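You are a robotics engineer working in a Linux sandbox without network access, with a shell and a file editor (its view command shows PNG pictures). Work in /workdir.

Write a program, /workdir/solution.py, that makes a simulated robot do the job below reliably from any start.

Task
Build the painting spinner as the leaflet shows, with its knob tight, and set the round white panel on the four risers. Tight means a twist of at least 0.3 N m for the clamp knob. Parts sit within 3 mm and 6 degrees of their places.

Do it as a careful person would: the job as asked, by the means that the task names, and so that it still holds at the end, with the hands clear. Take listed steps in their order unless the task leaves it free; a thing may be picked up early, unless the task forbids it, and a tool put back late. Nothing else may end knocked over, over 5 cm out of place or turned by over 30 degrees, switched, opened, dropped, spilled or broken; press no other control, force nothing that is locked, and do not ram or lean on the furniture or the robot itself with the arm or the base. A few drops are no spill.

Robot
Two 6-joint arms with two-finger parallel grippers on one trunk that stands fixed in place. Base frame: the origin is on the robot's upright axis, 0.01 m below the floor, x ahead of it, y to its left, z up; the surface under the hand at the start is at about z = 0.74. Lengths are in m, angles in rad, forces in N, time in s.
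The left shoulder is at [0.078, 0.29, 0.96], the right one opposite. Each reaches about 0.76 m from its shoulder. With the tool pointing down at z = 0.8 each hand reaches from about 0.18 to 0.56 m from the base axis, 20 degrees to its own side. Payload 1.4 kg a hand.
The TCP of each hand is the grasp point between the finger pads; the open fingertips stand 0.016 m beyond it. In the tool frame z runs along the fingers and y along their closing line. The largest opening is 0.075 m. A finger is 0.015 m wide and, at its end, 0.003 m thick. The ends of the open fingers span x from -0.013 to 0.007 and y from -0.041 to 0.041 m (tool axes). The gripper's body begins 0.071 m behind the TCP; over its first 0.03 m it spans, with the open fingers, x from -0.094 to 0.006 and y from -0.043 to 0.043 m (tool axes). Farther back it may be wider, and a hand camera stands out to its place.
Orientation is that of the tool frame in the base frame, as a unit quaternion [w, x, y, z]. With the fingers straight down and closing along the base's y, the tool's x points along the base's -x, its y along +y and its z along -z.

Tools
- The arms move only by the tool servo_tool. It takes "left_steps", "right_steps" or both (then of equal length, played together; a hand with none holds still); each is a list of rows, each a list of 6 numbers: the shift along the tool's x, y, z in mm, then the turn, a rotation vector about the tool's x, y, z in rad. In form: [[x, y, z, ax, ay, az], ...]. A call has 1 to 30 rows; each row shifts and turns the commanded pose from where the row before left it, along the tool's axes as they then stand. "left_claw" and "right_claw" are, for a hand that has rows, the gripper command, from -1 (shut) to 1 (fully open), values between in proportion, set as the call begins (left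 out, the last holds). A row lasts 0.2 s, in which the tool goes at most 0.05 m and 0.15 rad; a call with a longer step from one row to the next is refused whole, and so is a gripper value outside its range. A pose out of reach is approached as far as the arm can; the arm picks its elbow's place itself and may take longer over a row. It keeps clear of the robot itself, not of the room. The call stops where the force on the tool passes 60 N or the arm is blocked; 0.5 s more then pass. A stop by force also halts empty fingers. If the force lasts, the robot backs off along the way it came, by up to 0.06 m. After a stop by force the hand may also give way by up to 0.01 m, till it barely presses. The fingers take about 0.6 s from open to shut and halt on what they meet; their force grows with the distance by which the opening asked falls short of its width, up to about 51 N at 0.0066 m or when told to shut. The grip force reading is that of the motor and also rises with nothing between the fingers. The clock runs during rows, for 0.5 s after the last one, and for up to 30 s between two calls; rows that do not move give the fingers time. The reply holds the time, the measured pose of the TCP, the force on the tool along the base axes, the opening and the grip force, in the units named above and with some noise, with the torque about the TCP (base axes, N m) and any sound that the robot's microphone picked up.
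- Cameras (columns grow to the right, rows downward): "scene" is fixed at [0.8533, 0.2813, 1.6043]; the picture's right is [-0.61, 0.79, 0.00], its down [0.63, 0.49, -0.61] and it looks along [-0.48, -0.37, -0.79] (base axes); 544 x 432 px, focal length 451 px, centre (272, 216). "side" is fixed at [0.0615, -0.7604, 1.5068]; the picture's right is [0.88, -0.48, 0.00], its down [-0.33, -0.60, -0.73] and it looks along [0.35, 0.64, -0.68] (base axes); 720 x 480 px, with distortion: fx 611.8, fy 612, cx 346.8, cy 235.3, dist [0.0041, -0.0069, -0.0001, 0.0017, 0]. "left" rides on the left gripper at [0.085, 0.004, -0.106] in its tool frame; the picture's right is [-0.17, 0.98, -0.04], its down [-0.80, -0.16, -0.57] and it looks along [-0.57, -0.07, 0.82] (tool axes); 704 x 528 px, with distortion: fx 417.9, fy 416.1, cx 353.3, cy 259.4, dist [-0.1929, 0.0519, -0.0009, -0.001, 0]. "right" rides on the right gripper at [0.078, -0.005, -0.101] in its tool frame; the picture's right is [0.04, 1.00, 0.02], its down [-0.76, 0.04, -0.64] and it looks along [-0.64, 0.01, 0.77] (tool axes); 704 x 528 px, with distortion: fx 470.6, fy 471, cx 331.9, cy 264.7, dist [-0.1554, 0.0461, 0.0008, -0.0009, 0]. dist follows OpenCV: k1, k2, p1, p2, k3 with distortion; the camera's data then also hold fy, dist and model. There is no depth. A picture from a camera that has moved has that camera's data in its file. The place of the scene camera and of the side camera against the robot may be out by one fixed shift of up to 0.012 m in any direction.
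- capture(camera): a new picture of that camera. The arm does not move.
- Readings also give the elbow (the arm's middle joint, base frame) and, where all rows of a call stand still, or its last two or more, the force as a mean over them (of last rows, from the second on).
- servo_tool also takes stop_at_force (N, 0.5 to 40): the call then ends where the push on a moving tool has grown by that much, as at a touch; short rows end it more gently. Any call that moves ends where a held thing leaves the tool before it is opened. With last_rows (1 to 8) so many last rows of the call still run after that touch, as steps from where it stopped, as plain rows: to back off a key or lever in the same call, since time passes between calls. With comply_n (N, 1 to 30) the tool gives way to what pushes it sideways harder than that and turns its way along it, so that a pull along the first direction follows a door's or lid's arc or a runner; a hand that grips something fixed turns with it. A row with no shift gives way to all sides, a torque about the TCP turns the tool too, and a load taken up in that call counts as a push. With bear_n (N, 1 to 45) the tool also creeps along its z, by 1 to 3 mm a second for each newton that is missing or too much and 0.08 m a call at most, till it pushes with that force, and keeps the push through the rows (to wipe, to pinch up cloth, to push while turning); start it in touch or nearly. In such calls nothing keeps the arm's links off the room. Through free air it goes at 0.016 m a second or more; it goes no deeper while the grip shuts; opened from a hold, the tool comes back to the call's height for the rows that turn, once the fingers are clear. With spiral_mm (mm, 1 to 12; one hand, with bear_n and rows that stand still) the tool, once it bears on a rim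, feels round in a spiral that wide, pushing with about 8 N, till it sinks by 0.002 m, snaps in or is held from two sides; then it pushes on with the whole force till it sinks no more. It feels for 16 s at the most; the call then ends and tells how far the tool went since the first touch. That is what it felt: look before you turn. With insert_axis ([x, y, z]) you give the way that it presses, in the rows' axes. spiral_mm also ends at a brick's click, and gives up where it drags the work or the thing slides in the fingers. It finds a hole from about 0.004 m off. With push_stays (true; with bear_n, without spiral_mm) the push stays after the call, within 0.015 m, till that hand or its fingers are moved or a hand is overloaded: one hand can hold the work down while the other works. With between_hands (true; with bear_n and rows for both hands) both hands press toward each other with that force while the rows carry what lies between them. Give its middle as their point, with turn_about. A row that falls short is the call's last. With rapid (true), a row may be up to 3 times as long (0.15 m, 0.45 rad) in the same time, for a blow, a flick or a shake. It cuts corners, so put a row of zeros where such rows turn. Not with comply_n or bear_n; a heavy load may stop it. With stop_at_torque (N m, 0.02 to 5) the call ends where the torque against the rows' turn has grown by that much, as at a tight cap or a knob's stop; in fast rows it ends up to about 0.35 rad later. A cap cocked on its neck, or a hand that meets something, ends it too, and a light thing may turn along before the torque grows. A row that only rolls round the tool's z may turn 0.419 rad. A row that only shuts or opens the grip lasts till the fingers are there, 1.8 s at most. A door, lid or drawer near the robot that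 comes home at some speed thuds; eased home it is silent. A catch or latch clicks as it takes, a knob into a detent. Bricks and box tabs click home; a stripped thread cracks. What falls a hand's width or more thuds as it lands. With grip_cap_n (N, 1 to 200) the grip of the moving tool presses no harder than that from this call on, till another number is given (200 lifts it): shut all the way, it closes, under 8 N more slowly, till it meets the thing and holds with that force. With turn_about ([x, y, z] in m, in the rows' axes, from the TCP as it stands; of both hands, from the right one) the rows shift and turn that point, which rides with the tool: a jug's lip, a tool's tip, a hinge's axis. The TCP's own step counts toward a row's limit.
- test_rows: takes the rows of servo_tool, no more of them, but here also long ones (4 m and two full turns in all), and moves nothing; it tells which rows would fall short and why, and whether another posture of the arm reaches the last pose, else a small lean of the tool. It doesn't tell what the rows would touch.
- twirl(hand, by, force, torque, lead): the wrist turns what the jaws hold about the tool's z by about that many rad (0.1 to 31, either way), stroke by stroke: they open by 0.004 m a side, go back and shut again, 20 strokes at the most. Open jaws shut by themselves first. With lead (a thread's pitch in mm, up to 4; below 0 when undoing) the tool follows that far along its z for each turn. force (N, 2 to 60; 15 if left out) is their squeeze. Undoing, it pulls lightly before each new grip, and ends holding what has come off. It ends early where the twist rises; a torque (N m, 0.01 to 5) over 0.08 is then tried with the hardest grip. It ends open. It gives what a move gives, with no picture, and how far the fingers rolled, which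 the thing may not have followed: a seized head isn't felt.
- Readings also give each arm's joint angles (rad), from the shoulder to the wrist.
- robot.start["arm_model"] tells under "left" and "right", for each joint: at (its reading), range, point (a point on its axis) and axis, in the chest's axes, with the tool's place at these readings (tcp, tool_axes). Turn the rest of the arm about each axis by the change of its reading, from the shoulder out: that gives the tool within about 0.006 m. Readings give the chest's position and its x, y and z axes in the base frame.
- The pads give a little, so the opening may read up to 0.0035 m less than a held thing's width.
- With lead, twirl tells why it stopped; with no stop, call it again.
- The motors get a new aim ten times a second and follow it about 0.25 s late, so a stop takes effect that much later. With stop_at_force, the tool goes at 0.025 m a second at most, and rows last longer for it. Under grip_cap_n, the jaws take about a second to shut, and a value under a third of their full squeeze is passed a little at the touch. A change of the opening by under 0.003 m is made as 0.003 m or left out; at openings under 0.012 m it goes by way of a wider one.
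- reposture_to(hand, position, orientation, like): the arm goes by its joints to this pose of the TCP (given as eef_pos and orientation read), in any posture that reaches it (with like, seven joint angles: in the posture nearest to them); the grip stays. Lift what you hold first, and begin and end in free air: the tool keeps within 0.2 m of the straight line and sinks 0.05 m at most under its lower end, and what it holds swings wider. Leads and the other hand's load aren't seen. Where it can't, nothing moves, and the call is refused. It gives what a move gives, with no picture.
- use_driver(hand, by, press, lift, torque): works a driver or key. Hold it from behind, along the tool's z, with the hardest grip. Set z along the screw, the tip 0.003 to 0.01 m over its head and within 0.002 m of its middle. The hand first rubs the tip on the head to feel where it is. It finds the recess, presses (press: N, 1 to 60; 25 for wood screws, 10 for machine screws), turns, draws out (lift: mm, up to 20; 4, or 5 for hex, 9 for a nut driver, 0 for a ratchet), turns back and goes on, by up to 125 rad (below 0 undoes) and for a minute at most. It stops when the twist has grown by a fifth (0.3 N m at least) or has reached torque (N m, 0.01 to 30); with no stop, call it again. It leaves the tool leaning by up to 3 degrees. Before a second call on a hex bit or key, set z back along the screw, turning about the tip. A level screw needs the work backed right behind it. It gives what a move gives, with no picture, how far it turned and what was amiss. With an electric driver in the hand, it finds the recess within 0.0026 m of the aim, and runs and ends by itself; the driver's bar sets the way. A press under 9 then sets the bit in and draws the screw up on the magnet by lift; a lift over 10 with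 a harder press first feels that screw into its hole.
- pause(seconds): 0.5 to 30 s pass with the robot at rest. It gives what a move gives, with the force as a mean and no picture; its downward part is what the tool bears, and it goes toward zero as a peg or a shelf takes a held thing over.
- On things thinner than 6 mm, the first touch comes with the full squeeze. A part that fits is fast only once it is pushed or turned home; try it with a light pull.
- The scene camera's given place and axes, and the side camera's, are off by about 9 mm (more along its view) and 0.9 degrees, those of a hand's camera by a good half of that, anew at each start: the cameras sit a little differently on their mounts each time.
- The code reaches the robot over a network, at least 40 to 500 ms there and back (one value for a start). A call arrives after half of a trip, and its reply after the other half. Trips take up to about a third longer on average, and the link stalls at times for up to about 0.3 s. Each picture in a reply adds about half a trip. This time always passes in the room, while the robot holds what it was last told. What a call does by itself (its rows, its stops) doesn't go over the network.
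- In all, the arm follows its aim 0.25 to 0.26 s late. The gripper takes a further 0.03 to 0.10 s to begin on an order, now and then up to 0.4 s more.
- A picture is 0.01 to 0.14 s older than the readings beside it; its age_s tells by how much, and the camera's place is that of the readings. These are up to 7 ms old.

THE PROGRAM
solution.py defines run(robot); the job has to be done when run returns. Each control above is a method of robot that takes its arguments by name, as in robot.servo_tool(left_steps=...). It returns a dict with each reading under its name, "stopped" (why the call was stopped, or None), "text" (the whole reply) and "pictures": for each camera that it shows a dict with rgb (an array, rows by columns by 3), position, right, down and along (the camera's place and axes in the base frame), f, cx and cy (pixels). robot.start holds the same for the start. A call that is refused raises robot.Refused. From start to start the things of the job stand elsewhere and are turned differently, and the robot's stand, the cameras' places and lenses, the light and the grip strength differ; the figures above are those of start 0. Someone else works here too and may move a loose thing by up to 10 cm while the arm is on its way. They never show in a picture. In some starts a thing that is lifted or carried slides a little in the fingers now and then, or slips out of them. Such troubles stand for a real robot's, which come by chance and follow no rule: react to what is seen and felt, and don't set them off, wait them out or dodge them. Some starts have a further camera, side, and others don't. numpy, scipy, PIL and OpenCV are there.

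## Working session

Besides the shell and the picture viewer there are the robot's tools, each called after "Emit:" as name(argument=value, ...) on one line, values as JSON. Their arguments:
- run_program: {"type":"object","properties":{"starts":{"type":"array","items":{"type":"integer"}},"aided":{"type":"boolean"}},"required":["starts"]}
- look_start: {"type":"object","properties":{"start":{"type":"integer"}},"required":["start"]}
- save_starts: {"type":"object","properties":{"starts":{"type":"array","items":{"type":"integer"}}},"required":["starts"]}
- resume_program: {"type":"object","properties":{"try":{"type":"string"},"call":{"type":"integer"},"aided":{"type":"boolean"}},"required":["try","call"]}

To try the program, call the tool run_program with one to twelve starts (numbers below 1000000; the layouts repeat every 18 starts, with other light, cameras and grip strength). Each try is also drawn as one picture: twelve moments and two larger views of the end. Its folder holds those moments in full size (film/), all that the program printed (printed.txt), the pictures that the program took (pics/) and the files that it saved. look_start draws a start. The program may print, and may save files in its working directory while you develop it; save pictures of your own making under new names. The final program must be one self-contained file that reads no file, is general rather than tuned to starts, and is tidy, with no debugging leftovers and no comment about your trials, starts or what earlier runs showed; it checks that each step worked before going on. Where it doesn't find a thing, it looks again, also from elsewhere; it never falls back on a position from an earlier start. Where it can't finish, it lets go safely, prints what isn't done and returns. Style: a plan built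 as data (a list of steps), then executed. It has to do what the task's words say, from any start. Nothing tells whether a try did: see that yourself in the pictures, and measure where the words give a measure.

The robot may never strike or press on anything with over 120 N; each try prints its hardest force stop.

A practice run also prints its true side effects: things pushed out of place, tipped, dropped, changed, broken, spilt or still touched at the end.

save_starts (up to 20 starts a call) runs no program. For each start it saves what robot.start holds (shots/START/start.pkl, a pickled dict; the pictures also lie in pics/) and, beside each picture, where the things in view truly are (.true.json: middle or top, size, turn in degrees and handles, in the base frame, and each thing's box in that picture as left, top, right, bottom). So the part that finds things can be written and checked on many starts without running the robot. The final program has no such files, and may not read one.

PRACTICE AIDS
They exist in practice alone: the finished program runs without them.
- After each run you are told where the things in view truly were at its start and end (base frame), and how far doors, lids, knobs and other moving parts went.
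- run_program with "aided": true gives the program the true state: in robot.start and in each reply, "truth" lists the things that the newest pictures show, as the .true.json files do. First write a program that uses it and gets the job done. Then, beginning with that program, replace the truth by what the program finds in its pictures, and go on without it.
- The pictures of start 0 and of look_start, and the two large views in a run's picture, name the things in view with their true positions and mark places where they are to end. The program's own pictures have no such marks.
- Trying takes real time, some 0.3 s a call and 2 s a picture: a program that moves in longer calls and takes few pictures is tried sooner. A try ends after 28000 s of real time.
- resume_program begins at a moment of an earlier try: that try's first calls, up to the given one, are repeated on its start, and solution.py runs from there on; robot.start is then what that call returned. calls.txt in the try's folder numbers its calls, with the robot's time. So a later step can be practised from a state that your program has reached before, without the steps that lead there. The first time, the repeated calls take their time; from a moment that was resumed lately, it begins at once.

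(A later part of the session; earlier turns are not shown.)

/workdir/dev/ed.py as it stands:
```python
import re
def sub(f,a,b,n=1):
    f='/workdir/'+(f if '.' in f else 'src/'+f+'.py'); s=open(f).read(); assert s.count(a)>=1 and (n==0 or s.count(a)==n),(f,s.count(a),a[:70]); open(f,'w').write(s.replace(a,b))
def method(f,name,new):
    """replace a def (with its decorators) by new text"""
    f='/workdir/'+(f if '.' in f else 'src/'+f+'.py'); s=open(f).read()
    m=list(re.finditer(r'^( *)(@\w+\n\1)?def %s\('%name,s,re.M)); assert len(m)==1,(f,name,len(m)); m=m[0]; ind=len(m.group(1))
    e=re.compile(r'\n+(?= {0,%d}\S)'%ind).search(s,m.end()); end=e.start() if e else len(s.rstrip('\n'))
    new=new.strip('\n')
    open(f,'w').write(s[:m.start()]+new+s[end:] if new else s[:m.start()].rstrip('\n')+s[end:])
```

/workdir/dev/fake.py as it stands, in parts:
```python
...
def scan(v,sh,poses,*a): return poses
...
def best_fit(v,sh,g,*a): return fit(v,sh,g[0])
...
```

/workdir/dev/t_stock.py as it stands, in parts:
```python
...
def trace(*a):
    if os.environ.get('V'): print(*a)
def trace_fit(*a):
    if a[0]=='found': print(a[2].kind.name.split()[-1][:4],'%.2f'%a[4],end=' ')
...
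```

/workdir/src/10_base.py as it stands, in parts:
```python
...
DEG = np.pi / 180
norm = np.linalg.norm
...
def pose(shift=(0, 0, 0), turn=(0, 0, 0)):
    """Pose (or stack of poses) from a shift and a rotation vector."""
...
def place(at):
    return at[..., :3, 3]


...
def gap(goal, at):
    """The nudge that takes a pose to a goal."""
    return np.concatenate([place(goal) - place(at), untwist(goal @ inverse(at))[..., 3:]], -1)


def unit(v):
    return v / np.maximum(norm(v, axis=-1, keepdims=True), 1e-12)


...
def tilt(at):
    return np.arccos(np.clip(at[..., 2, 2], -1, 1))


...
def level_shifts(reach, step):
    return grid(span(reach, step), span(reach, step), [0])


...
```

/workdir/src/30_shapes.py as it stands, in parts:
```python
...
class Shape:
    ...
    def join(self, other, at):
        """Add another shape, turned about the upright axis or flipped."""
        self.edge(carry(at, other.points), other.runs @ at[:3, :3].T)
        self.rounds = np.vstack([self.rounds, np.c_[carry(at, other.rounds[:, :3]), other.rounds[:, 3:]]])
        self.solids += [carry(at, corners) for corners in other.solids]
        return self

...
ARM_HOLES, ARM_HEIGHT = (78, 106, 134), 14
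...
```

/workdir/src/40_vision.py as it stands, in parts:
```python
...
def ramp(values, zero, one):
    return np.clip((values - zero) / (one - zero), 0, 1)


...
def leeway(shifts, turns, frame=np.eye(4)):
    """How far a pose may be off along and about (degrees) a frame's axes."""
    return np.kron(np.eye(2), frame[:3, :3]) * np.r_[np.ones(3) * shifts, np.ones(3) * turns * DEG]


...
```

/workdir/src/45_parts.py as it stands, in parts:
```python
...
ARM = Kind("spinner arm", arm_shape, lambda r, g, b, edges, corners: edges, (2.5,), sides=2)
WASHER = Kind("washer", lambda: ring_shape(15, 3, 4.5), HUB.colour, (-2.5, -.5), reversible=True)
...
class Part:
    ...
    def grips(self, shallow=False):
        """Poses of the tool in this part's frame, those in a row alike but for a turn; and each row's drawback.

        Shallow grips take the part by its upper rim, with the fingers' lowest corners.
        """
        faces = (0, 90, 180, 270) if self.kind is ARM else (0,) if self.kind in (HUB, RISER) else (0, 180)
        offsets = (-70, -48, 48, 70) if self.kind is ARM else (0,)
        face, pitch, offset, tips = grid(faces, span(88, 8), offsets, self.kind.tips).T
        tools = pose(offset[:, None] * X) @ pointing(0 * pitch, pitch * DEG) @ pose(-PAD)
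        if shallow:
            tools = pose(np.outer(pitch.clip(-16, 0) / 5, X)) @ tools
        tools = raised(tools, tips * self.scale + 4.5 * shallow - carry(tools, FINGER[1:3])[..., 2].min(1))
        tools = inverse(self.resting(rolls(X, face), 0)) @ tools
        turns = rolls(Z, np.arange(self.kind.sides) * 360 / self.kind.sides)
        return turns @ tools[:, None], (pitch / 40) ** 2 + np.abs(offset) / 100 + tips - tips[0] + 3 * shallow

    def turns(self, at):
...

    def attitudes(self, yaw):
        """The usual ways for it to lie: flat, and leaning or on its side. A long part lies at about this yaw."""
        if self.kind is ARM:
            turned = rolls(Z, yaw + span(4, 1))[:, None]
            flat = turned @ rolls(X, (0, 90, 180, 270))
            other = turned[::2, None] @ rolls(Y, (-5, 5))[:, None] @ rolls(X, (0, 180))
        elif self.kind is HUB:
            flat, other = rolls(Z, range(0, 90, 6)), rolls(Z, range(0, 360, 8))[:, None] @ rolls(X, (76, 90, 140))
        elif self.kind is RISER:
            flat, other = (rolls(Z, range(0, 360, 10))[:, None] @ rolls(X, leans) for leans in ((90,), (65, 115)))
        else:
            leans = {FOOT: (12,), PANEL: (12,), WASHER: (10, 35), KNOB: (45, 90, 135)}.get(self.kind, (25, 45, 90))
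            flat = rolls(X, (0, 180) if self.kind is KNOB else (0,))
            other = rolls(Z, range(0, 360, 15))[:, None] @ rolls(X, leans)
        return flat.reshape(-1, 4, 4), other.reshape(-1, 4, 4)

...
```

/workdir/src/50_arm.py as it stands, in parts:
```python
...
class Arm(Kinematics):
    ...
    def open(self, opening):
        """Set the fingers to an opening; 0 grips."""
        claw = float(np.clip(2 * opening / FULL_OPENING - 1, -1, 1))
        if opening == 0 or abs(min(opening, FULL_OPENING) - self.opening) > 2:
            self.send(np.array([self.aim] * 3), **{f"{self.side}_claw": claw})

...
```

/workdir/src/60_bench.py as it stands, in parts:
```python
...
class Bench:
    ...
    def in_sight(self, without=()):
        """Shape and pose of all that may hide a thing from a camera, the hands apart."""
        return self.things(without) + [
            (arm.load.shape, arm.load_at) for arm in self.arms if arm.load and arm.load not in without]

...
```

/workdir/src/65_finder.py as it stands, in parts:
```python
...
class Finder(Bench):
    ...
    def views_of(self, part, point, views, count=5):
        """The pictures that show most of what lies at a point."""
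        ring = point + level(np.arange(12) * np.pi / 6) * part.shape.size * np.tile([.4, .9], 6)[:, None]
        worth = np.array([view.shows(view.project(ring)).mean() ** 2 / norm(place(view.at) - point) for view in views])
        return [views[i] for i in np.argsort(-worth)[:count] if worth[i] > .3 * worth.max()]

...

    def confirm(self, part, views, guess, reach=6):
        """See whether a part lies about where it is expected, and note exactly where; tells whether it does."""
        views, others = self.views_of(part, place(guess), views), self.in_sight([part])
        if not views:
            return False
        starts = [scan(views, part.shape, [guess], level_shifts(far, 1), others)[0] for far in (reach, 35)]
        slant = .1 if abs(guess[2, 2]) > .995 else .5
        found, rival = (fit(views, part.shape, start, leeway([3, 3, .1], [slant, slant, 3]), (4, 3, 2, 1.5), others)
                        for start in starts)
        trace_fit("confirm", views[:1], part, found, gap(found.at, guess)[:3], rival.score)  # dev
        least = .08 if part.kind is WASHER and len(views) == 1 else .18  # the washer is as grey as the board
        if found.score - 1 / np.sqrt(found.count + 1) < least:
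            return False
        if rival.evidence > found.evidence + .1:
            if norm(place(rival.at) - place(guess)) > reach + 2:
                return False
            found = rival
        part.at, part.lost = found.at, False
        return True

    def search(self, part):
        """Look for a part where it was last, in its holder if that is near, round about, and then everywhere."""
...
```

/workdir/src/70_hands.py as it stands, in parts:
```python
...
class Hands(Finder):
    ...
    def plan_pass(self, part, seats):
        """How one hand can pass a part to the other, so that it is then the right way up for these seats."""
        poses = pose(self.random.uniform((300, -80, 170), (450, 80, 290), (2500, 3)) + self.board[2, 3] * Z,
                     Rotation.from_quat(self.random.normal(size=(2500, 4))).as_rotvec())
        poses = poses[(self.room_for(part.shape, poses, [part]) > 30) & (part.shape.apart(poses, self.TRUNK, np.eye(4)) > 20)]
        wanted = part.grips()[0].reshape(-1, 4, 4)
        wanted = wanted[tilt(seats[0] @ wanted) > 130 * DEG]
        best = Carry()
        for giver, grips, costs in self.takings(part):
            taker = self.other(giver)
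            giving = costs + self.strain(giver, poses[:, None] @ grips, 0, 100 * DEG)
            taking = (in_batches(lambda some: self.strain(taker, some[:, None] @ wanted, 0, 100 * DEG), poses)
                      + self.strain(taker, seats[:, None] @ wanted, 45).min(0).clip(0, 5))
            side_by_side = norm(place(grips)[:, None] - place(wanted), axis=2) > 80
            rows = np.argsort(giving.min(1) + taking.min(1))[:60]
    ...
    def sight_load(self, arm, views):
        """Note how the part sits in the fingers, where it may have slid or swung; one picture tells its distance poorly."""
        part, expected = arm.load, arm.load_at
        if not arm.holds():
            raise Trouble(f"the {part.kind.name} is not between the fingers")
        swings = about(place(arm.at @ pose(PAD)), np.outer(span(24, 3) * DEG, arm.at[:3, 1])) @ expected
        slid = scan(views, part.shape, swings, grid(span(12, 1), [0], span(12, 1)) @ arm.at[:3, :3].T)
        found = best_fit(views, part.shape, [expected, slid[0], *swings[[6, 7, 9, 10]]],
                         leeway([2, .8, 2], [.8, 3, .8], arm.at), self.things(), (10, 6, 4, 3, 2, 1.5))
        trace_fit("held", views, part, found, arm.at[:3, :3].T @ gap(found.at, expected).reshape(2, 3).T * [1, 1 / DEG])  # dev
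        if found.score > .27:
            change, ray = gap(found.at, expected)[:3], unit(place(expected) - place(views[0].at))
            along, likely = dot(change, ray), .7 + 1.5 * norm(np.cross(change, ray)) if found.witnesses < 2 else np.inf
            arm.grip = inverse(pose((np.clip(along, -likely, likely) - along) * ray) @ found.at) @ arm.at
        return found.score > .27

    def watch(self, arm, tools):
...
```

View /tmp/a.png

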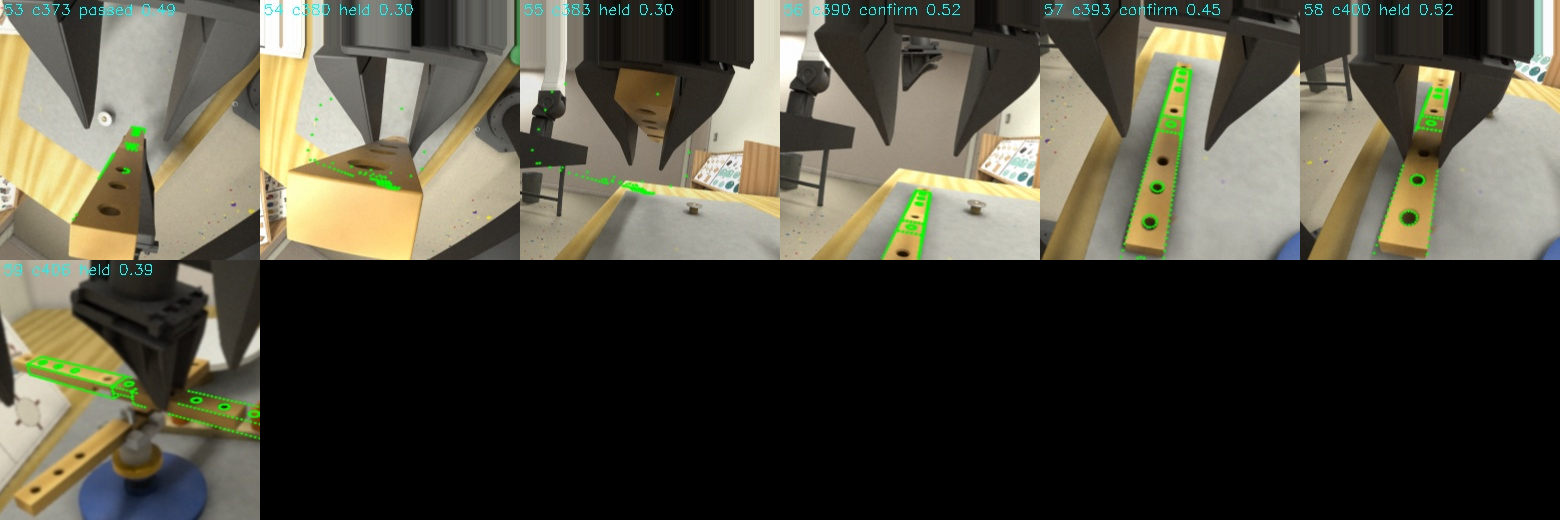

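```bash
cd /workdir; cat > /tmp/e.py <<'EOF'
exec(open('/workdir/dev/ed.py').read())
sub('45_parts','''    def attitudes(self, yaw):''','''    def lookalikes(self, at):
        """The poses that a picture may mistake for this one: for an arm, those shifted by one hole."""
        pitch = (ARM_HOLES[1] - ARM_HOLES[0]) * self.scale
        return list(at @ pose(np.outer((-pitch, pitch), X))) if self.kind is ARM else []

    def attitudes(self, yaw):''')
sub('70_hands','''        found = best_fit(views, part.shape, [expected, slid[0], *swings[[6, 7, 9, 10]]],
''','''        found = best_fit(views, part.shape, [expected, slid[0], *swings[[6, 7, 9, 10]], *part.lookalikes(expected)],
''')
sub('70_hands','''        if found.score > .27:
            change, ray = gap(found.at, expected)[:3], unit(place(expected) - place(views[0].at))
''','''        change, ray = gap(found.at, expected)[:3], unit(place(expected) - place(views[0].at))
        seen = found.score > .27 + .1 * ramp(norm(change), 8, 20)
        if seen:
''')
sub('70_hands','        return found.score > .27\n','        return seen\n')
sub('70_hands','tilt(seats[0] @ wanted) > 130 * DEG','tilt(seats[0] @ wanted) > 135 * DEG')
sub('45_parts','''        return turns @ tools[:, None], (pitch / 40) ** 2 + np.abs(offset) / 100 + tips - tips[0] + 3 * shallow
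''','''        drawbacks = (pitch / 40) ** 2 + np.abs(offset) / 100 + tips - tips[0] + 3 * shallow
        seen_end_on = (pitch > 44) & (self.kind is ARM)
        return turns @ tools[:, None], drawbacks + 3 * seen_end_on
''')
method('65_finder','confirm','''
    def confirm(self, part, views, guess, reach=6):
        """See whether a part lies about where it is expected, and note exactly where; tells whether it does."""
        views, others = self.views_of(part, place(guess), views), self.in_sight([part])
        if not views:
            return False
        near, far = (scan(views, part.shape, [guess], level_shifts(most, 1), others)[0] for most in (reach, 35))
        slant = .1 if abs(guess[2, 2]) > .995 else .5
        found, rival = (best_fit(views, part.shape, starts, leeway([3, 3, .1], [slant, slant, 3]), others, (4, 3, 2, 1.5))
                        for starts in ([near], [far, *part.lookalikes(near)]))
        trace_fit("confirm", views[:1], part, found, gap(found.at, guess)[:3], rival.score)  # dev
        least = .08 if part.kind is WASHER and len(views) == 1 else .18  # the washer is as grey as the board
        if found.score - 1 / np.sqrt(found.count + 1) < least:
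            return False
        if rival.evidence > found.evidence + .1:
            if norm(place(rival.at) - place(guess)) > reach + 2:
                return False
            found = rival
        part.at, part.lost = found.at, False
        return True
''')
EOF
python /tmp/e.py; cat > dev/stats.py <<'EOF'
"""attempts (hovers) per step"""
import glob,sys,collections
C=collections.defaultdict(list)
for f in sorted(sum([glob.glob('/workdir/runs/'+p+'/trace.txt') for p in sys.argv[1:]],[])):
    n=h=0
    for l in open(f):
        w=l.split()
        if w[2]=='hover': n+=1
        if w[2]=='hopped': h+=1
        if w[2]=='CHECKPOINT' and w[3]!='trouble': C[' '.join(w[3:7])].append(str(n)+('+%d'%h if h else '')); n=h=0
for k,v in C.items(): print(k.ljust(24),' '.join(v))
EOF
python dev/stats.py '02[56]_*' '03*'
```

```text
find the parts wall      0 0 0 0 0 0 0 0 0 0 0 0 0 0 0 0 0 0 0 0 0 0 0 0 0 0 0 0 0 0 0 0
put the spacer collar    1 1 1 1 1 1 1 1 1 1 1 1 1 1 1 1 1 1 1 1 1 1 1 1 0 1 1 1 1 1 1
put the ball bearing     1 1 1 1 1 1 1 1 1 1 1 1 1 1 1 1 1 1 1 1 1 1 1 1 1 1 1 1 1 1 1
put the drip shield      1 1 1 1 1 1 1 1 1 1 1 1 1 2 1 1 1 1 1 1 1 1 1 1 1 1 1 1 1 1 1
put the hub on           1 1 1 1 1 1 1 1 1 1 1 1 1 1 1 1 1 1 1 1 1 1 1 1 0 1 1 1 1
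lay an arm in            1 1 1 1 1 1 1 1 1 1 1 1 1 1 1 1 1 1 1 1 1 1 1 1 1 1 1 1 1
lay the other arm        3 4 1 1 2 1 1 3 1 2 2 2+1 1 1 1+2 1 1 1+1 1 1 1+2 1+3 1+7 1 5+1 1 1 1
put the washer on        4 1 1 1 1 1 4 1 1 1 1 1 3 2 1 1 1 1 1 1 1 1 2 2 1 1 1
screw the clamp knob     1 1 1 1 1 1 1 1 1 1 1 1 1 1 1 1 1 1 1 1 1 1 1 4 1 1
set riser 1 in           1 1 1 1 1 1 1 1 1 1 1 1 1 1 1 1 1 1 1 1 1 1 1 1 1 1
set riser 2 in           1 1 1 1 1 1 1 1 1 1 1 1 1 1 1 1 1 1 1 1 1 1 1 1 1 1
set riser 3 in           1 1 1 1 1 1 1 1 1 2 1 1 1 1 1 1 1 1 1 1 1 1 2 1 1 1
set riser 4 in           1 1 1 1 1 1 1 1 1 1 1 1 1 1 1 1 1 1 1 1 1 1 1 1 1 1
lay the panel on         1 1 1 1 1 1 1 1 1 1 1 1 1 1 1 1 1 1 1 1 1 1 1 1 1
see that all four        0 0 0 0
```

```bash
cd /workdir; ls; wc -l src/*.py; ls hist; ls runs | tail -30; cat build.py
```

```text
build.py
dev
hist
pics
runs
shots
solution.py
src
start0
tt.py
   137 src/10_base.py
   105 src/20_kin.py
   239 src/30_shapes.py
   258 src/40_vision.py
   125 src/45_parts.py
   175 src/50_arm.py
   288 src/60_bench.py
   189 src/65_finder.py
   361 src/70_hands.py
   634 src/80_build.py
    46 src/90_run.py
  2557 total
018
025
030
031
026_start113
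026_start114
026_start117
027_start113
028_start113
029_start113
030_start110
030_start115
030_start118
030_start119
030_start121
030_start122
030_start123
030_start125
031_start111
031_start116
031_start120
031_start124
031_start128
031_start136
031_start143
032_start144
032_start145
032_start146
032_start147
032_start154
032_start155
032_start157
032_start159
S
"""build.py            -> clean solution.py
   build.py dev [script] [state.pkl] -> with the harness"""
import glob,sys,re,base64,zlib,os
os.chdir('/workdir')
src=''.join(open(f).read() for f in sorted(glob.glob('src/*.py')))
if len(sys.argv)==1:
    src=''.join(l for l in src.splitlines(True) if not l.rstrip().endswith('# dev'))
else:
    src+=open('dev/harness.py').read()+'STATE=None\n'
    for a in sys.argv[2:]:
        if a.endswith('.pkl'): src+='STATE=%r\n_D.calls=%s\n'%(base64.b64encode(zlib.compress(open(a,'rb').read())).decode(),os.path.basename(a)[:-4])
        else: src+=open(a).read()
compile(src,'solution.py','exec'); open('solution.py','w').write(src); print(len(src.splitlines()),'lines',len(src),'chars')
```

```bash
cd /workdir; cat src/10_base.py src/20_kin.py src/30_shapes.py
```

```text
"""Builds the painting spinner with two arms, guided by the cameras on the hands.

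Lengths are in mm and angles in rad; a pose is a 4 x 4 matrix in the base frame.
"""
from contextlib import suppress
from dataclasses import dataclass, replace
from functools import cache
from itertools import product

import cv2
import numpy as np
from scipy.spatial import ConvexHull
from scipy.spatial.transform import Rotation

X, Y, Z = np.eye(3)
DEG = np.pi / 180
norm = np.linalg.norm


class Trouble(Exception):
    """A step did not work out."""


class NoWay(Trouble):
    """An arm can't get somewhere, and hasn't moved."""


# ---------------------------------------------------------------- poses

def pose(shift=(0, 0, 0), turn=(0, 0, 0)):
    """Pose (or stack of poses) from a shift and a rotation vector."""
    shift, turn = np.broadcast_arrays(np.asarray(shift, float), np.asarray(turn, float))
    out = np.zeros(shift.shape[:-1] + (4, 4))
    rotation = Rotation.from_rotvec(turn.reshape(-1, 3).copy()).as_matrix()
    out[..., :3, :3] = rotation.reshape(turn.shape + (3,))
    out[..., :3, 3] = shift
    out[..., 3, 3] = 1
    return out


def twist(six):
    return pose(six[..., :3], six[..., 3:])


def untwist(at):
    turn = Rotation.from_matrix(at[..., :3, :3].reshape(-1, 3, 3)).as_rotvec()
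    return np.concatenate([at[..., :3, 3], turn.reshape(at.shape[:-2] + (3,))], -1)


def inverse(at):
    return np.linalg.inv(at)


def carry(at, points):
    """Points (n x 3) moved by a pose, or by each of a stack of poses."""
    return points @ np.swapaxes(at[..., :3, :3], -1, -2) + at[..., None, :3, 3]


def place(at):
    return at[..., :3, 3]


def about(point, turn):
    """The pose that turns the world about a point."""
    return pose(point, turn) @ pose(-np.asarray(point))


def raised(at, by):
    return pose(np.multiply.outer(by, Z)) @ at


def backed(tool, by):
    return tool @ pose(np.multiply.outer(by, -Z))


def nudged(at, six):
    """A pose shifted, and turned about its own origin, in the world's axes."""
    return pose(place(at) + six[..., :3], six[..., 3:]) @ pose(-place(at)) @ at


def gap(goal, at):
    """The nudge that takes a pose to a goal."""
    return np.concatenate([place(goal) - place(at), untwist(goal @ inverse(at))[..., 3:]], -1)


def unit(v):
    return v / np.maximum(norm(v, axis=-1, keepdims=True), 1e-12)


def dot(a, b):
    return (a * b).sum(-1)


def wrap(angle, period=2 * np.pi):
    return (angle + period / 2) % period - period / 2


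def heading(v):
    return np.arctan2(v[..., 1], v[..., 0])


def level(angle):
    """Level unit vector with this heading."""
    return np.stack([np.cos(angle), np.sin(angle), np.zeros_like(angle, float)], -1)


def tilt(at):
    return np.arccos(np.clip(at[..., 2, 2], -1, 1))


def grid(*axes):
    return np.stack(np.meshgrid(*axes, indexing="ij"), -1).reshape(-1, len(axes)).astype(float)


def span(reach, step):
    """Evenly spaced values from -reach to reach, zero among them."""
    count = int(round(reach / step))
    return np.arange(-count, count + 1) * step


def level_shifts(reach, step):
    return grid(span(reach, step), span(reach, step), [0])


def cheapest(costs, extra, limit=40):
    """Index and total of the cheapest entry, where each has an extra cost that is dear to work out."""
    best, least = None, np.inf
    for flat in np.argsort(costs, axis=None)[:limit]:
        index = np.unravel_index(flat, costs.shape)
        if costs[index] >= least - .2:
            break
        total = costs[index] + extra(*index)
        if total < least:
            best, least = index, total
    return best, least



# ---------------------------------------------------------------- kinematics

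class Kinematics:
    """An arm's geometry, and the errors by which its hand is not where the motors say."""

    # Expected size of the errors: joint zeros, joint sag, place of the arm, place of the hand.
    ERROR_SIZE = np.r_[np.array([1, 1.5, 1.5, 3, 2.5, 2]) * DEG,
                       np.array([.001, .1, .15, .6, .6, .3]) * DEG,
                       [8] * 3, [.4 * DEG] * 3, [1] * 3, [.4 * DEG] * 3]
    LINK_WEIGHTS = np.array([0, 14, 10, 8, 0, 10])
    STIFFNESS = np.array([8, 8, 8, 1, 1, 1])  # of the joints, against each other

    def __init__(self, start, side):
        model = start["arm_model"][side]
        chest = pose(np.array(start["chest position"]) * 1000)
        chest[:3, :3] = np.array(start["chest axes"]).T
        real = np.ptp(model["range"], axis=1) > 0
        self.zero = np.array(model["at"])[real]
        self.limits = np.array(model["range"])[real]
        self.points = carry(chest, np.array(model["point"])[real] * 1000)
        self.axes = unit(np.array(model["axis"])[real] @ chest[:3, :3].T)
        tool = pose(np.array(model["tcp"]) * 1000)
        tool[:3, :3] = np.array(model["tool_axes"]).T
        self.tool = twist(untwist(chest @ tool))
        self.root, shoulder, elbow, wrist = self.points[:4]
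        knuckle = self.points[5] + self.axes[5] * dot(self.points[4] - self.points[5], self.axes[5])
        self.knuckle = carry(inverse(self.tool), knuckle[None])
        self.shoulder = norm((shoulder - self.root)[:2]), shoulder[2]
        self.lengths = norm(elbow - shoulder), norm(wrist - elbow), norm(knuckle - wrist)
        across = np.cross(Z, level(heading(knuckle - self.root)))
        along = self.tool[:3, 2]
        self.signs = np.sign(dot(self.axes, np.array(
            [Z, across, across, across, np.cross(along, across), along])))
        self.zero_angles = self.angles(self.tool)
        self.errors = np.zeros(len(self.ERROR_SIZE))

    def angles(self, at):
        """Heading, shoulder, elbow, wrist pitch, sideways lean and roll for a tool pose."""
        upper, fore, stub = self.lengths
        knuckle = carry(at, self.knuckle)[..., 0, :]
        along = at[..., :3, 2]
        azimuth = heading(knuckle - self.root)
        out = level(azimuth)
        across = np.cross(Z, out)
        pitch = np.pi - np.arctan2(dot(along, out), -along[..., 2])
        far = dot(knuckle - self.root, out) - self.shoulder[0] - stub * np.sin(pitch)
        high = knuckle[..., 2] - self.shoulder[1] - stub * np.cos(pitch)
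        cosine = (far ** 2 + high ** 2 - upper ** 2 - fore ** 2) / (2 * upper * fore)
        elbow = np.arccos(np.clip(cosine, -1, 1))
        shoulder = np.arctan2(far, high) - np.arctan2(fore * np.sin(elbow), upper + fore * np.cos(elbow))
        hinge = unit(np.cross(along, across))
        roll = np.arctan2(dot(at[..., :3, 1], hinge), -dot(at[..., :3, 0], hinge))
        lean = np.arcsin(np.clip(dot(along, across), -1, 1))
        return np.stack([azimuth, shoulder, elbow, pitch - shoulder - elbow, lean, roll], -1)

    def joints(self, at):
        return self.zero + self.signs * (self.angles(at) - self.zero_angles)

    def slack(self, q):
        """How far the joints are from their ends and the elbow from being straight."""
        bend = self.signs[2] * (q[..., 2] - self.zero[2]) + self.zero_angles[2]
        ends = np.minimum(q - self.limits[:, 0], self.limits[:, 1] - q).min(-1)
        return np.minimum(ends, (bend - .2) / 2)

    def chain(self, q):
        """Tool pose, and each joint's point and axis."""
        total, points, axes = np.broadcast_to(np.eye(4), q.shape[:-1] + (4, 4)), [], []
        turns = about(self.points, self.axes * (q - self.zero)[..., None])
        for i in range(6):
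            points.append(carry(total, self.points[i:i + 1])[..., 0, :])
            axes.append(total[..., :3, :3] @ self.axes[i])
            total = total @ turns[..., i, :, :]
        return total @ self.tool, np.stack(points, -2), np.stack(axes, -2)

    def forward(self, q):
        return self.chain(q)[0]

    def pressing(self, at, depth):
        """The pose, lower by some depth, to aim at so that the soft arm pushes straight down at the given one."""
        tool, points, axes = self.chain(self.joints(at))
        slopes = np.concatenate([np.cross(axes, place(tool)[..., None, :] - points), axes], -1)
        give = (slopes * (slopes[..., 2] / self.STIFFNESS)[..., None]).sum(-2)
        return nudged(at, -depth * give / give[..., 2:3])

    def truly(self, read, errors=None):
        """Where the hand is when the motors read this pose."""
        errors = self.errors if errors is None else errors
        q = self.joints(read)
        tool, points, axes = self.chain(q)
        ends = np.concatenate([points[..., 1:, :], place(tool)[..., None, :]], -2)
        levers = ((points + ends) / 2)[..., None, :, :] - points[..., :, None, :]
        loads = np.triu(np.ones((6, 6))) * self.LINK_WEIGHTS / 1000
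        torques = dot(np.cross((levers * loads[..., None]).sum(-2), -Z), axes)
        bent = self.forward(q + errors[..., :6] + errors[..., 6:12] * torques)
        return (pose(self.root) @ twist(errors[..., 12:18]) @ pose(-self.root)
                @ bent @ inverse(tool) @ read @ twist(errors[..., 18:]))

    def reading_for(self, true):
        """What the motors have to read for the hand to be at this pose."""
        read = true
        for _ in range(3):
            read = read @ inverse(self.truly(read)) @ true
        return read


# ---------------------------------------------------------------- shapes

def bounding_planes(corners):
    """The faces of a convex solid and of the box round it, each as outward normal and offset."""
    normals = np.vstack([np.eye(3), -np.eye(3)])
    box = np.c_[normals, -(corners @ normals.T).max(0)]
    return np.unique(np.vstack([ConvexHull(corners).equations, box]).round(4), axis=0)


class Shape:
    """A rigid thing: convex solids, and the edges by which a camera knows it."""

    def __init__(self, spacing=2.5):
        self.spacing = spacing
        self.points, self.runs = np.zeros((0, 3)), np.zeros((0, 3))
        self.rounds = np.zeros((0, 5))  # point on an upright axis, radius, slope of the wall
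        self.solids = []

    def edge(self, points, runs):
        self.points = np.vstack([self.points, points])
        self.runs = np.vstack([self.runs, np.broadcast_to(runs, points.shape)])
        return self

    def steps(self, length):
        count = max(1, round(length / self.spacing))
        return (np.arange(count)[:, None] + .5) / count

    def line(self, a, b):
        a, b = np.array(a, float), np.array(b, float)
        return self.edge(a + self.steps(norm(b - a)) * (b - a), unit(b - a))

    def circle(self, radius, z, x=0):
        out = level(2 * np.pi * self.steps(max(2 * np.pi * radius, 14 * self.spacing))[:, 0])
        return self.edge(out * radius + [x, 0, z], np.cross(Z, out))

    def solid(self, corners):
        self.solids.append(np.array(corners, float))
        return self

    def cone(self, r0, z0, r1, z1, middle=(0, 0), outlined=True):
        if outlined:
            low, high = np.array([*middle, z0, r0]), np.array([*middle, z1, r1])
            rows = low + self.steps(z1 - z0) * (high - low)
            self.rounds = np.vstack([self.rounds, np.c_[rows, np.full(len(rows), (r1 - r0) / (z1 - z0))]])
        out = level(np.arange(20) * np.pi / 10)
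        return self.solid(np.vstack([out * r0 + [*middle, z0], out * r1 + [*middle, z1]]))

    def drum(self, radius, z0, z1):
        return self.cone(radius, z0, radius, z1).circle(radius, z0).circle(radius, z1)

    def box(self, low, high, outlined=True):
        corners = grid(*zip(low, high))
        for i, bit in product(range(8), (1, 2, 4)):
            if outlined and not i & bit:
                self.line(corners[i], corners[i | bit])
        return self.solid(corners)

    def join(self, other, at):
        """Add another shape, turned about the upright axis or flipped."""
        self.edge(carry(at, other.points), other.runs @ at[:3, :3].T)
        self.rounds = np.vstack([self.rounds, np.c_[carry(at, other.rounds[:, :3]), other.rounds[:, 3:]]])
        self.solids += [carry(at, corners) for corners in other.solids]
        return self

    def finished(self, scale=1., lower=0.):
        """This shape lowered and scaled, with its faces and surface points worked out."""
        self.points = (self.points - lower * Z) * scale
        self.rounds = (self.rounds - [0, 0, lower, 0, 0]) * [scale, scale, scale, scale, 1]
        self.solids = [(corners - lower * Z) * scale for corners in self.solids]
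        self.corners = np.vstack(self.solids)
        self.middles = np.array([corners.mean(0) for corners in self.solids])
        self.skin = np.vstack([self.corners, self.points[::3]])
        self.size = norm(self.corners, axis=1).max()
        self.faces = [bounding_planes(corners) for corners in self.solids]
        return self

    def hides(self, points, eye, margin=-.2):
        """Which points the solids, grown by the margin, hide from the eye."""
        hidden = np.zeros(len(points), bool)
        for faces in self.faces:
            here = points @ faces[:, :3].T + faces[:, 3] - margin
            there = faces[:, :3] @ eye + faces[:, 3] - margin
            cut = here / (here - there + 1e-9)
            hidden |= (np.where(here > there, cut, 0).max(1).clip(0)
                       < np.where(here < there, cut, 1).min(1).clip(None, 1))
        return hidden

    def distance(self, points):
        """A lower bound on each point's distance from the solids, negative inside."""
        return np.min([(points @ f[:, :3].T + f[:, 3]).max(-1) for f in self.faces], axis=0)

    def apart(self, poses, other, at, enough=40.):
        """The gap to another shape, for each of these poses."""
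        between = inverse(at) @ poses
        gaps = np.full(len(poses), enough)
        near = ((self.distance(place(inverse(between))) < other.size + enough)
                & (other.distance(place(between)) < self.size + enough))
        if near.any():
            gaps[near] = np.minimum(other.distance(carry(between[near], self.skin)).min(1),
                                    self.distance(carry(inverse(between[near]), other.skin)).min(1))
        return np.minimum(gaps, enough)

    def cuts_into(self, own_at, other, at):
        """Whether this shape reaches deep into another, or either holds the middle of one of the other's solids."""
        between = inverse(at) @ own_at
        return min(other.distance(carry(between, self.skin)).min() + 4,
                   other.distance(carry(between, self.middles)).min(),
                   self.distance(carry(inverse(between), other.middles)).min()) < 0

    def outline(self, eye):
        """Points on the edges that the eye sees, and the edges' directions there."""
        middle, radius, slope = self.rounds[:, :3], self.rounds[:, 3], self.rounds[:, 4]
        sight = eye - middle
        half = np.arccos(np.clip((radius + slope * sight[:, 2]) / norm(sight[:, :2], axis=1), -1, 1))
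        points, runs = [self.points], [self.runs]
        for sign in (-1, 1):
            out = level(heading(sight) + sign * half)
            points.append(middle + radius[:, None] * out)
            runs.append(unit(Z + slope[:, None] * out))
        points, runs = np.vstack(points), np.vstack(runs)
        seen = ~self.hides(points, eye) & (np.abs(dot(runs, unit(eye - points))) < .97)
        return points[seen], runs[seen]


# The kit at full size; the board's frame is on its top, in the middle of the foot.
BOARD_LOW, BOARD_HIGH = np.array([-180, -430, -16]), np.array([160, 430, 0])
FOOT_RADIUS, BOSS_TOP, SPINDLE_TOP = 75, 23, 88
HUB_PLATE, HUB_HEIGHT = 38, 62
ARM_HOLES, ARM_HEIGHT = (78, 106, 134), 14
RISER_PEG, RISER_SHOULDER, RISER_HEIGHT = 11, 37, 51
RACK_HOLES = np.array([[-37 + 55 * i, -144.6, 4] for i in (-1.5, -.5, .5, 1.5)])
WASHER_PEG = np.array([-39.5, 280, 14])
PANEL_STAND = 55


def board_shape():
    shape = Shape(9).box(BOARD_LOW, BOARD_HIGH, outlined=False)
    top = grid(*zip(BOARD_LOW[:2], BOARD_HIGH[:2]), [0])[[0, 1, 3, 2]]
    for a, b in zip(top, np.roll(top, 1, 0)):
        shape.line(a, b)
    shape.box(RACK_HOLES[0] + [-22, -13, -4], RACK_HOLES[-1] + [22, 13, 11])
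    return shape.cone(9, 0, 9, WASHER_PEG[2], WASHER_PEG[:2], outlined=False)


def foot_shape():
    shape = Shape(3.5).drum(FOOT_RADIUS, 0, 10).cone(FOOT_RADIUS, 10, 20, 17.3, outlined=False)
    return shape.drum(20, 17.3, BOSS_TOP).cone(5.9, BOSS_TOP, 5.9, SPINDLE_TOP - 1.6).circle(4.3, SPINDLE_TOP)


def room_shape(scale, clutter):
    """The table, raised by the height of what may lie on it unseen, and the leaflet behind the board."""
    shape = Shape().box((-600, -900, -100), (600, 1200, BOARD_LOW[2] + clutter), outlined=False)
    leaflet = [grid((x, 400), (-210, 210), [z]) for x, z in ((188, -16), (290, 300))]
    return shape.solid(np.vstack(leaflet)).finished(scale)


def trunk_shape():
    """The beam that bears the arms, with the distance that the robot keeps from it, and the space by the wall."""
    shape = Shape(25).box((-160, -470, 775), (160, 470, 885))
    return shape.box((-300, -1000, 0), (1000, -800, 1500), outlined=False).finished()


def ring_shape(radius, height, *marks):
    shape = Shape(max(1.8, radius / 22)).drum(radius, 0, height)
    for mark, z in product(marks, (0, height)):
        shape.circle(mark, z)
    return shape


def hub_shape():
    shape = Shape().cone(18, 0, 18, 33).circle(18, 0).box((-26, -26, 33), (26, 26, HUB_PLATE))
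    square = np.array([X + Y, Y - X, -X - Y, X - Y])
    for post in 19.35 * square:
        low, high, cap = (post + half * square + z * Z for half, z in ((6.65, HUB_PLATE), (6.65, 44.5), (4.65, 47.3)))
        shape.solid(np.vstack([low, high, cap]))
        for i in range(4):
            shape.line(low[i], high[i]).line(high[i], high[i - 1]).line(cap[i], cap[i - 1])
            if norm((low[i] + low[i - 1])[:2] / 2) < norm(post):
                shape.line(low[i], low[i - 1])
    shape.spacing = 1.5
    return shape.cone(3.8, HUB_PLATE, 3.8, HUB_HEIGHT).circle(3, HUB_HEIGHT)


def arm_shape():
    """An arm with its notch up."""
    shape = Shape(4).box((12.5, -12, 0), (150, 12, ARM_HEIGHT)).box((-150, -12, 0), (-12.5, 12, ARM_HEIGHT))
    shape.box((-13, -12, 0), (13, 12, ARM_HEIGHT / 2)).circle(4.3, 0).circle(4.3, ARM_HEIGHT / 2)
    for x, sign, z in product(ARM_HOLES, (-1, 1), (0, ARM_HEIGHT)):
        shape.circle(4.3, z, sign * x)
    return shape


def knob_shape():
    shape = Shape(1.8).cone(16, 0, 16, 11.3).cone(16, 11.3, 15.5, 14.5).cone(15.5, 14.5, 5, 17, outlined=False)
    return shape.circle(16, 0).circle(15.5, 14.5).circle(4.5, 0)


def riser_shape():
    shape = Shape(2).drum(13, RISER_PEG, RISER_SHOULDER).cone(3.5, 0, 4, RISER_PEG, outlined=False)
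    return shape.cone(5, RISER_SHOULDER, 5, 43).cone(5, 43, 2, RISER_HEIGHT)


# A finger in the tool's axes, its pad at y = 0, and the edges of it that its camera sees.
FINGER = np.array([[-44, 0, -39], [-8.2, 0, 14.6], [4.8, 0, 15.9], [6.1, 2.5, 15.5],
                   [8.8, 5.75, -15.2], [11.35, 15.4, -44.9], [12.3, 0, -59.5]])
FINGER_EDGES = ((0, 1), (1, 2), (2, 3), (3, 4), (4, 5), (2, 6))
FINGER_SECTIONS = ((-7.5, 6, 2.6, 15.8), (-28.2, 8.8, 5.8, -15.2), (-62, 13, 22.2, -66))
PAD = np.array([-1, 0, 11])  # the middle of the pads' ends
FULL_OPENING = 75


def body_shape(opening):
    """The gripper without its fingers, with its camera and the camera's bracket."""
    half = max(46, opening / 2 + 23)
    shape = Shape().box((-102, -half, -100), (18, half, -65), outlined=False)
    shape.cone(35, -200, 35, -100, (-44, 0), outlined=False).box((-20, -7, -128), (84, 7, -112), outlined=False)
    return shape.solid(carry(pose((84, 0, -120), -40 * DEG * Y), grid(*[(-12, 12)] * 3)))


def throat_shape():
    """The space between the fingers, behind their ends."""
    shape = Shape(2)
    for x0, x1, _, z in FINGER_SECTIONS[1:]:
        shape.line((x0, -20, z), (x0, 20, z))
    return shape.solid(np.vstack([grid((x0, x1), (-20, 20), [z]) for x0, x1, _, z in FINGER_SECTIONS[1:]])).finished()


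def hand_shape(opening):
    shape = body_shape(opening)
    for sign in (-1, 1):
        def spread(points):
            return (points + opening / 2 * Y) * [1, sign, 1]
        for a, b in FINGER_EDGES:
            shape.line(*spread(FINGER[[a, b]]))
        sections = [spread(grid((x0, x1), (0, thick), [z])) for x0, x1, thick, z in FINGER_SECTIONS]
        shape.solid(np.vstack(sections[:2])).solid(np.vstack(sections[1:]))
    return shape.finished()
```

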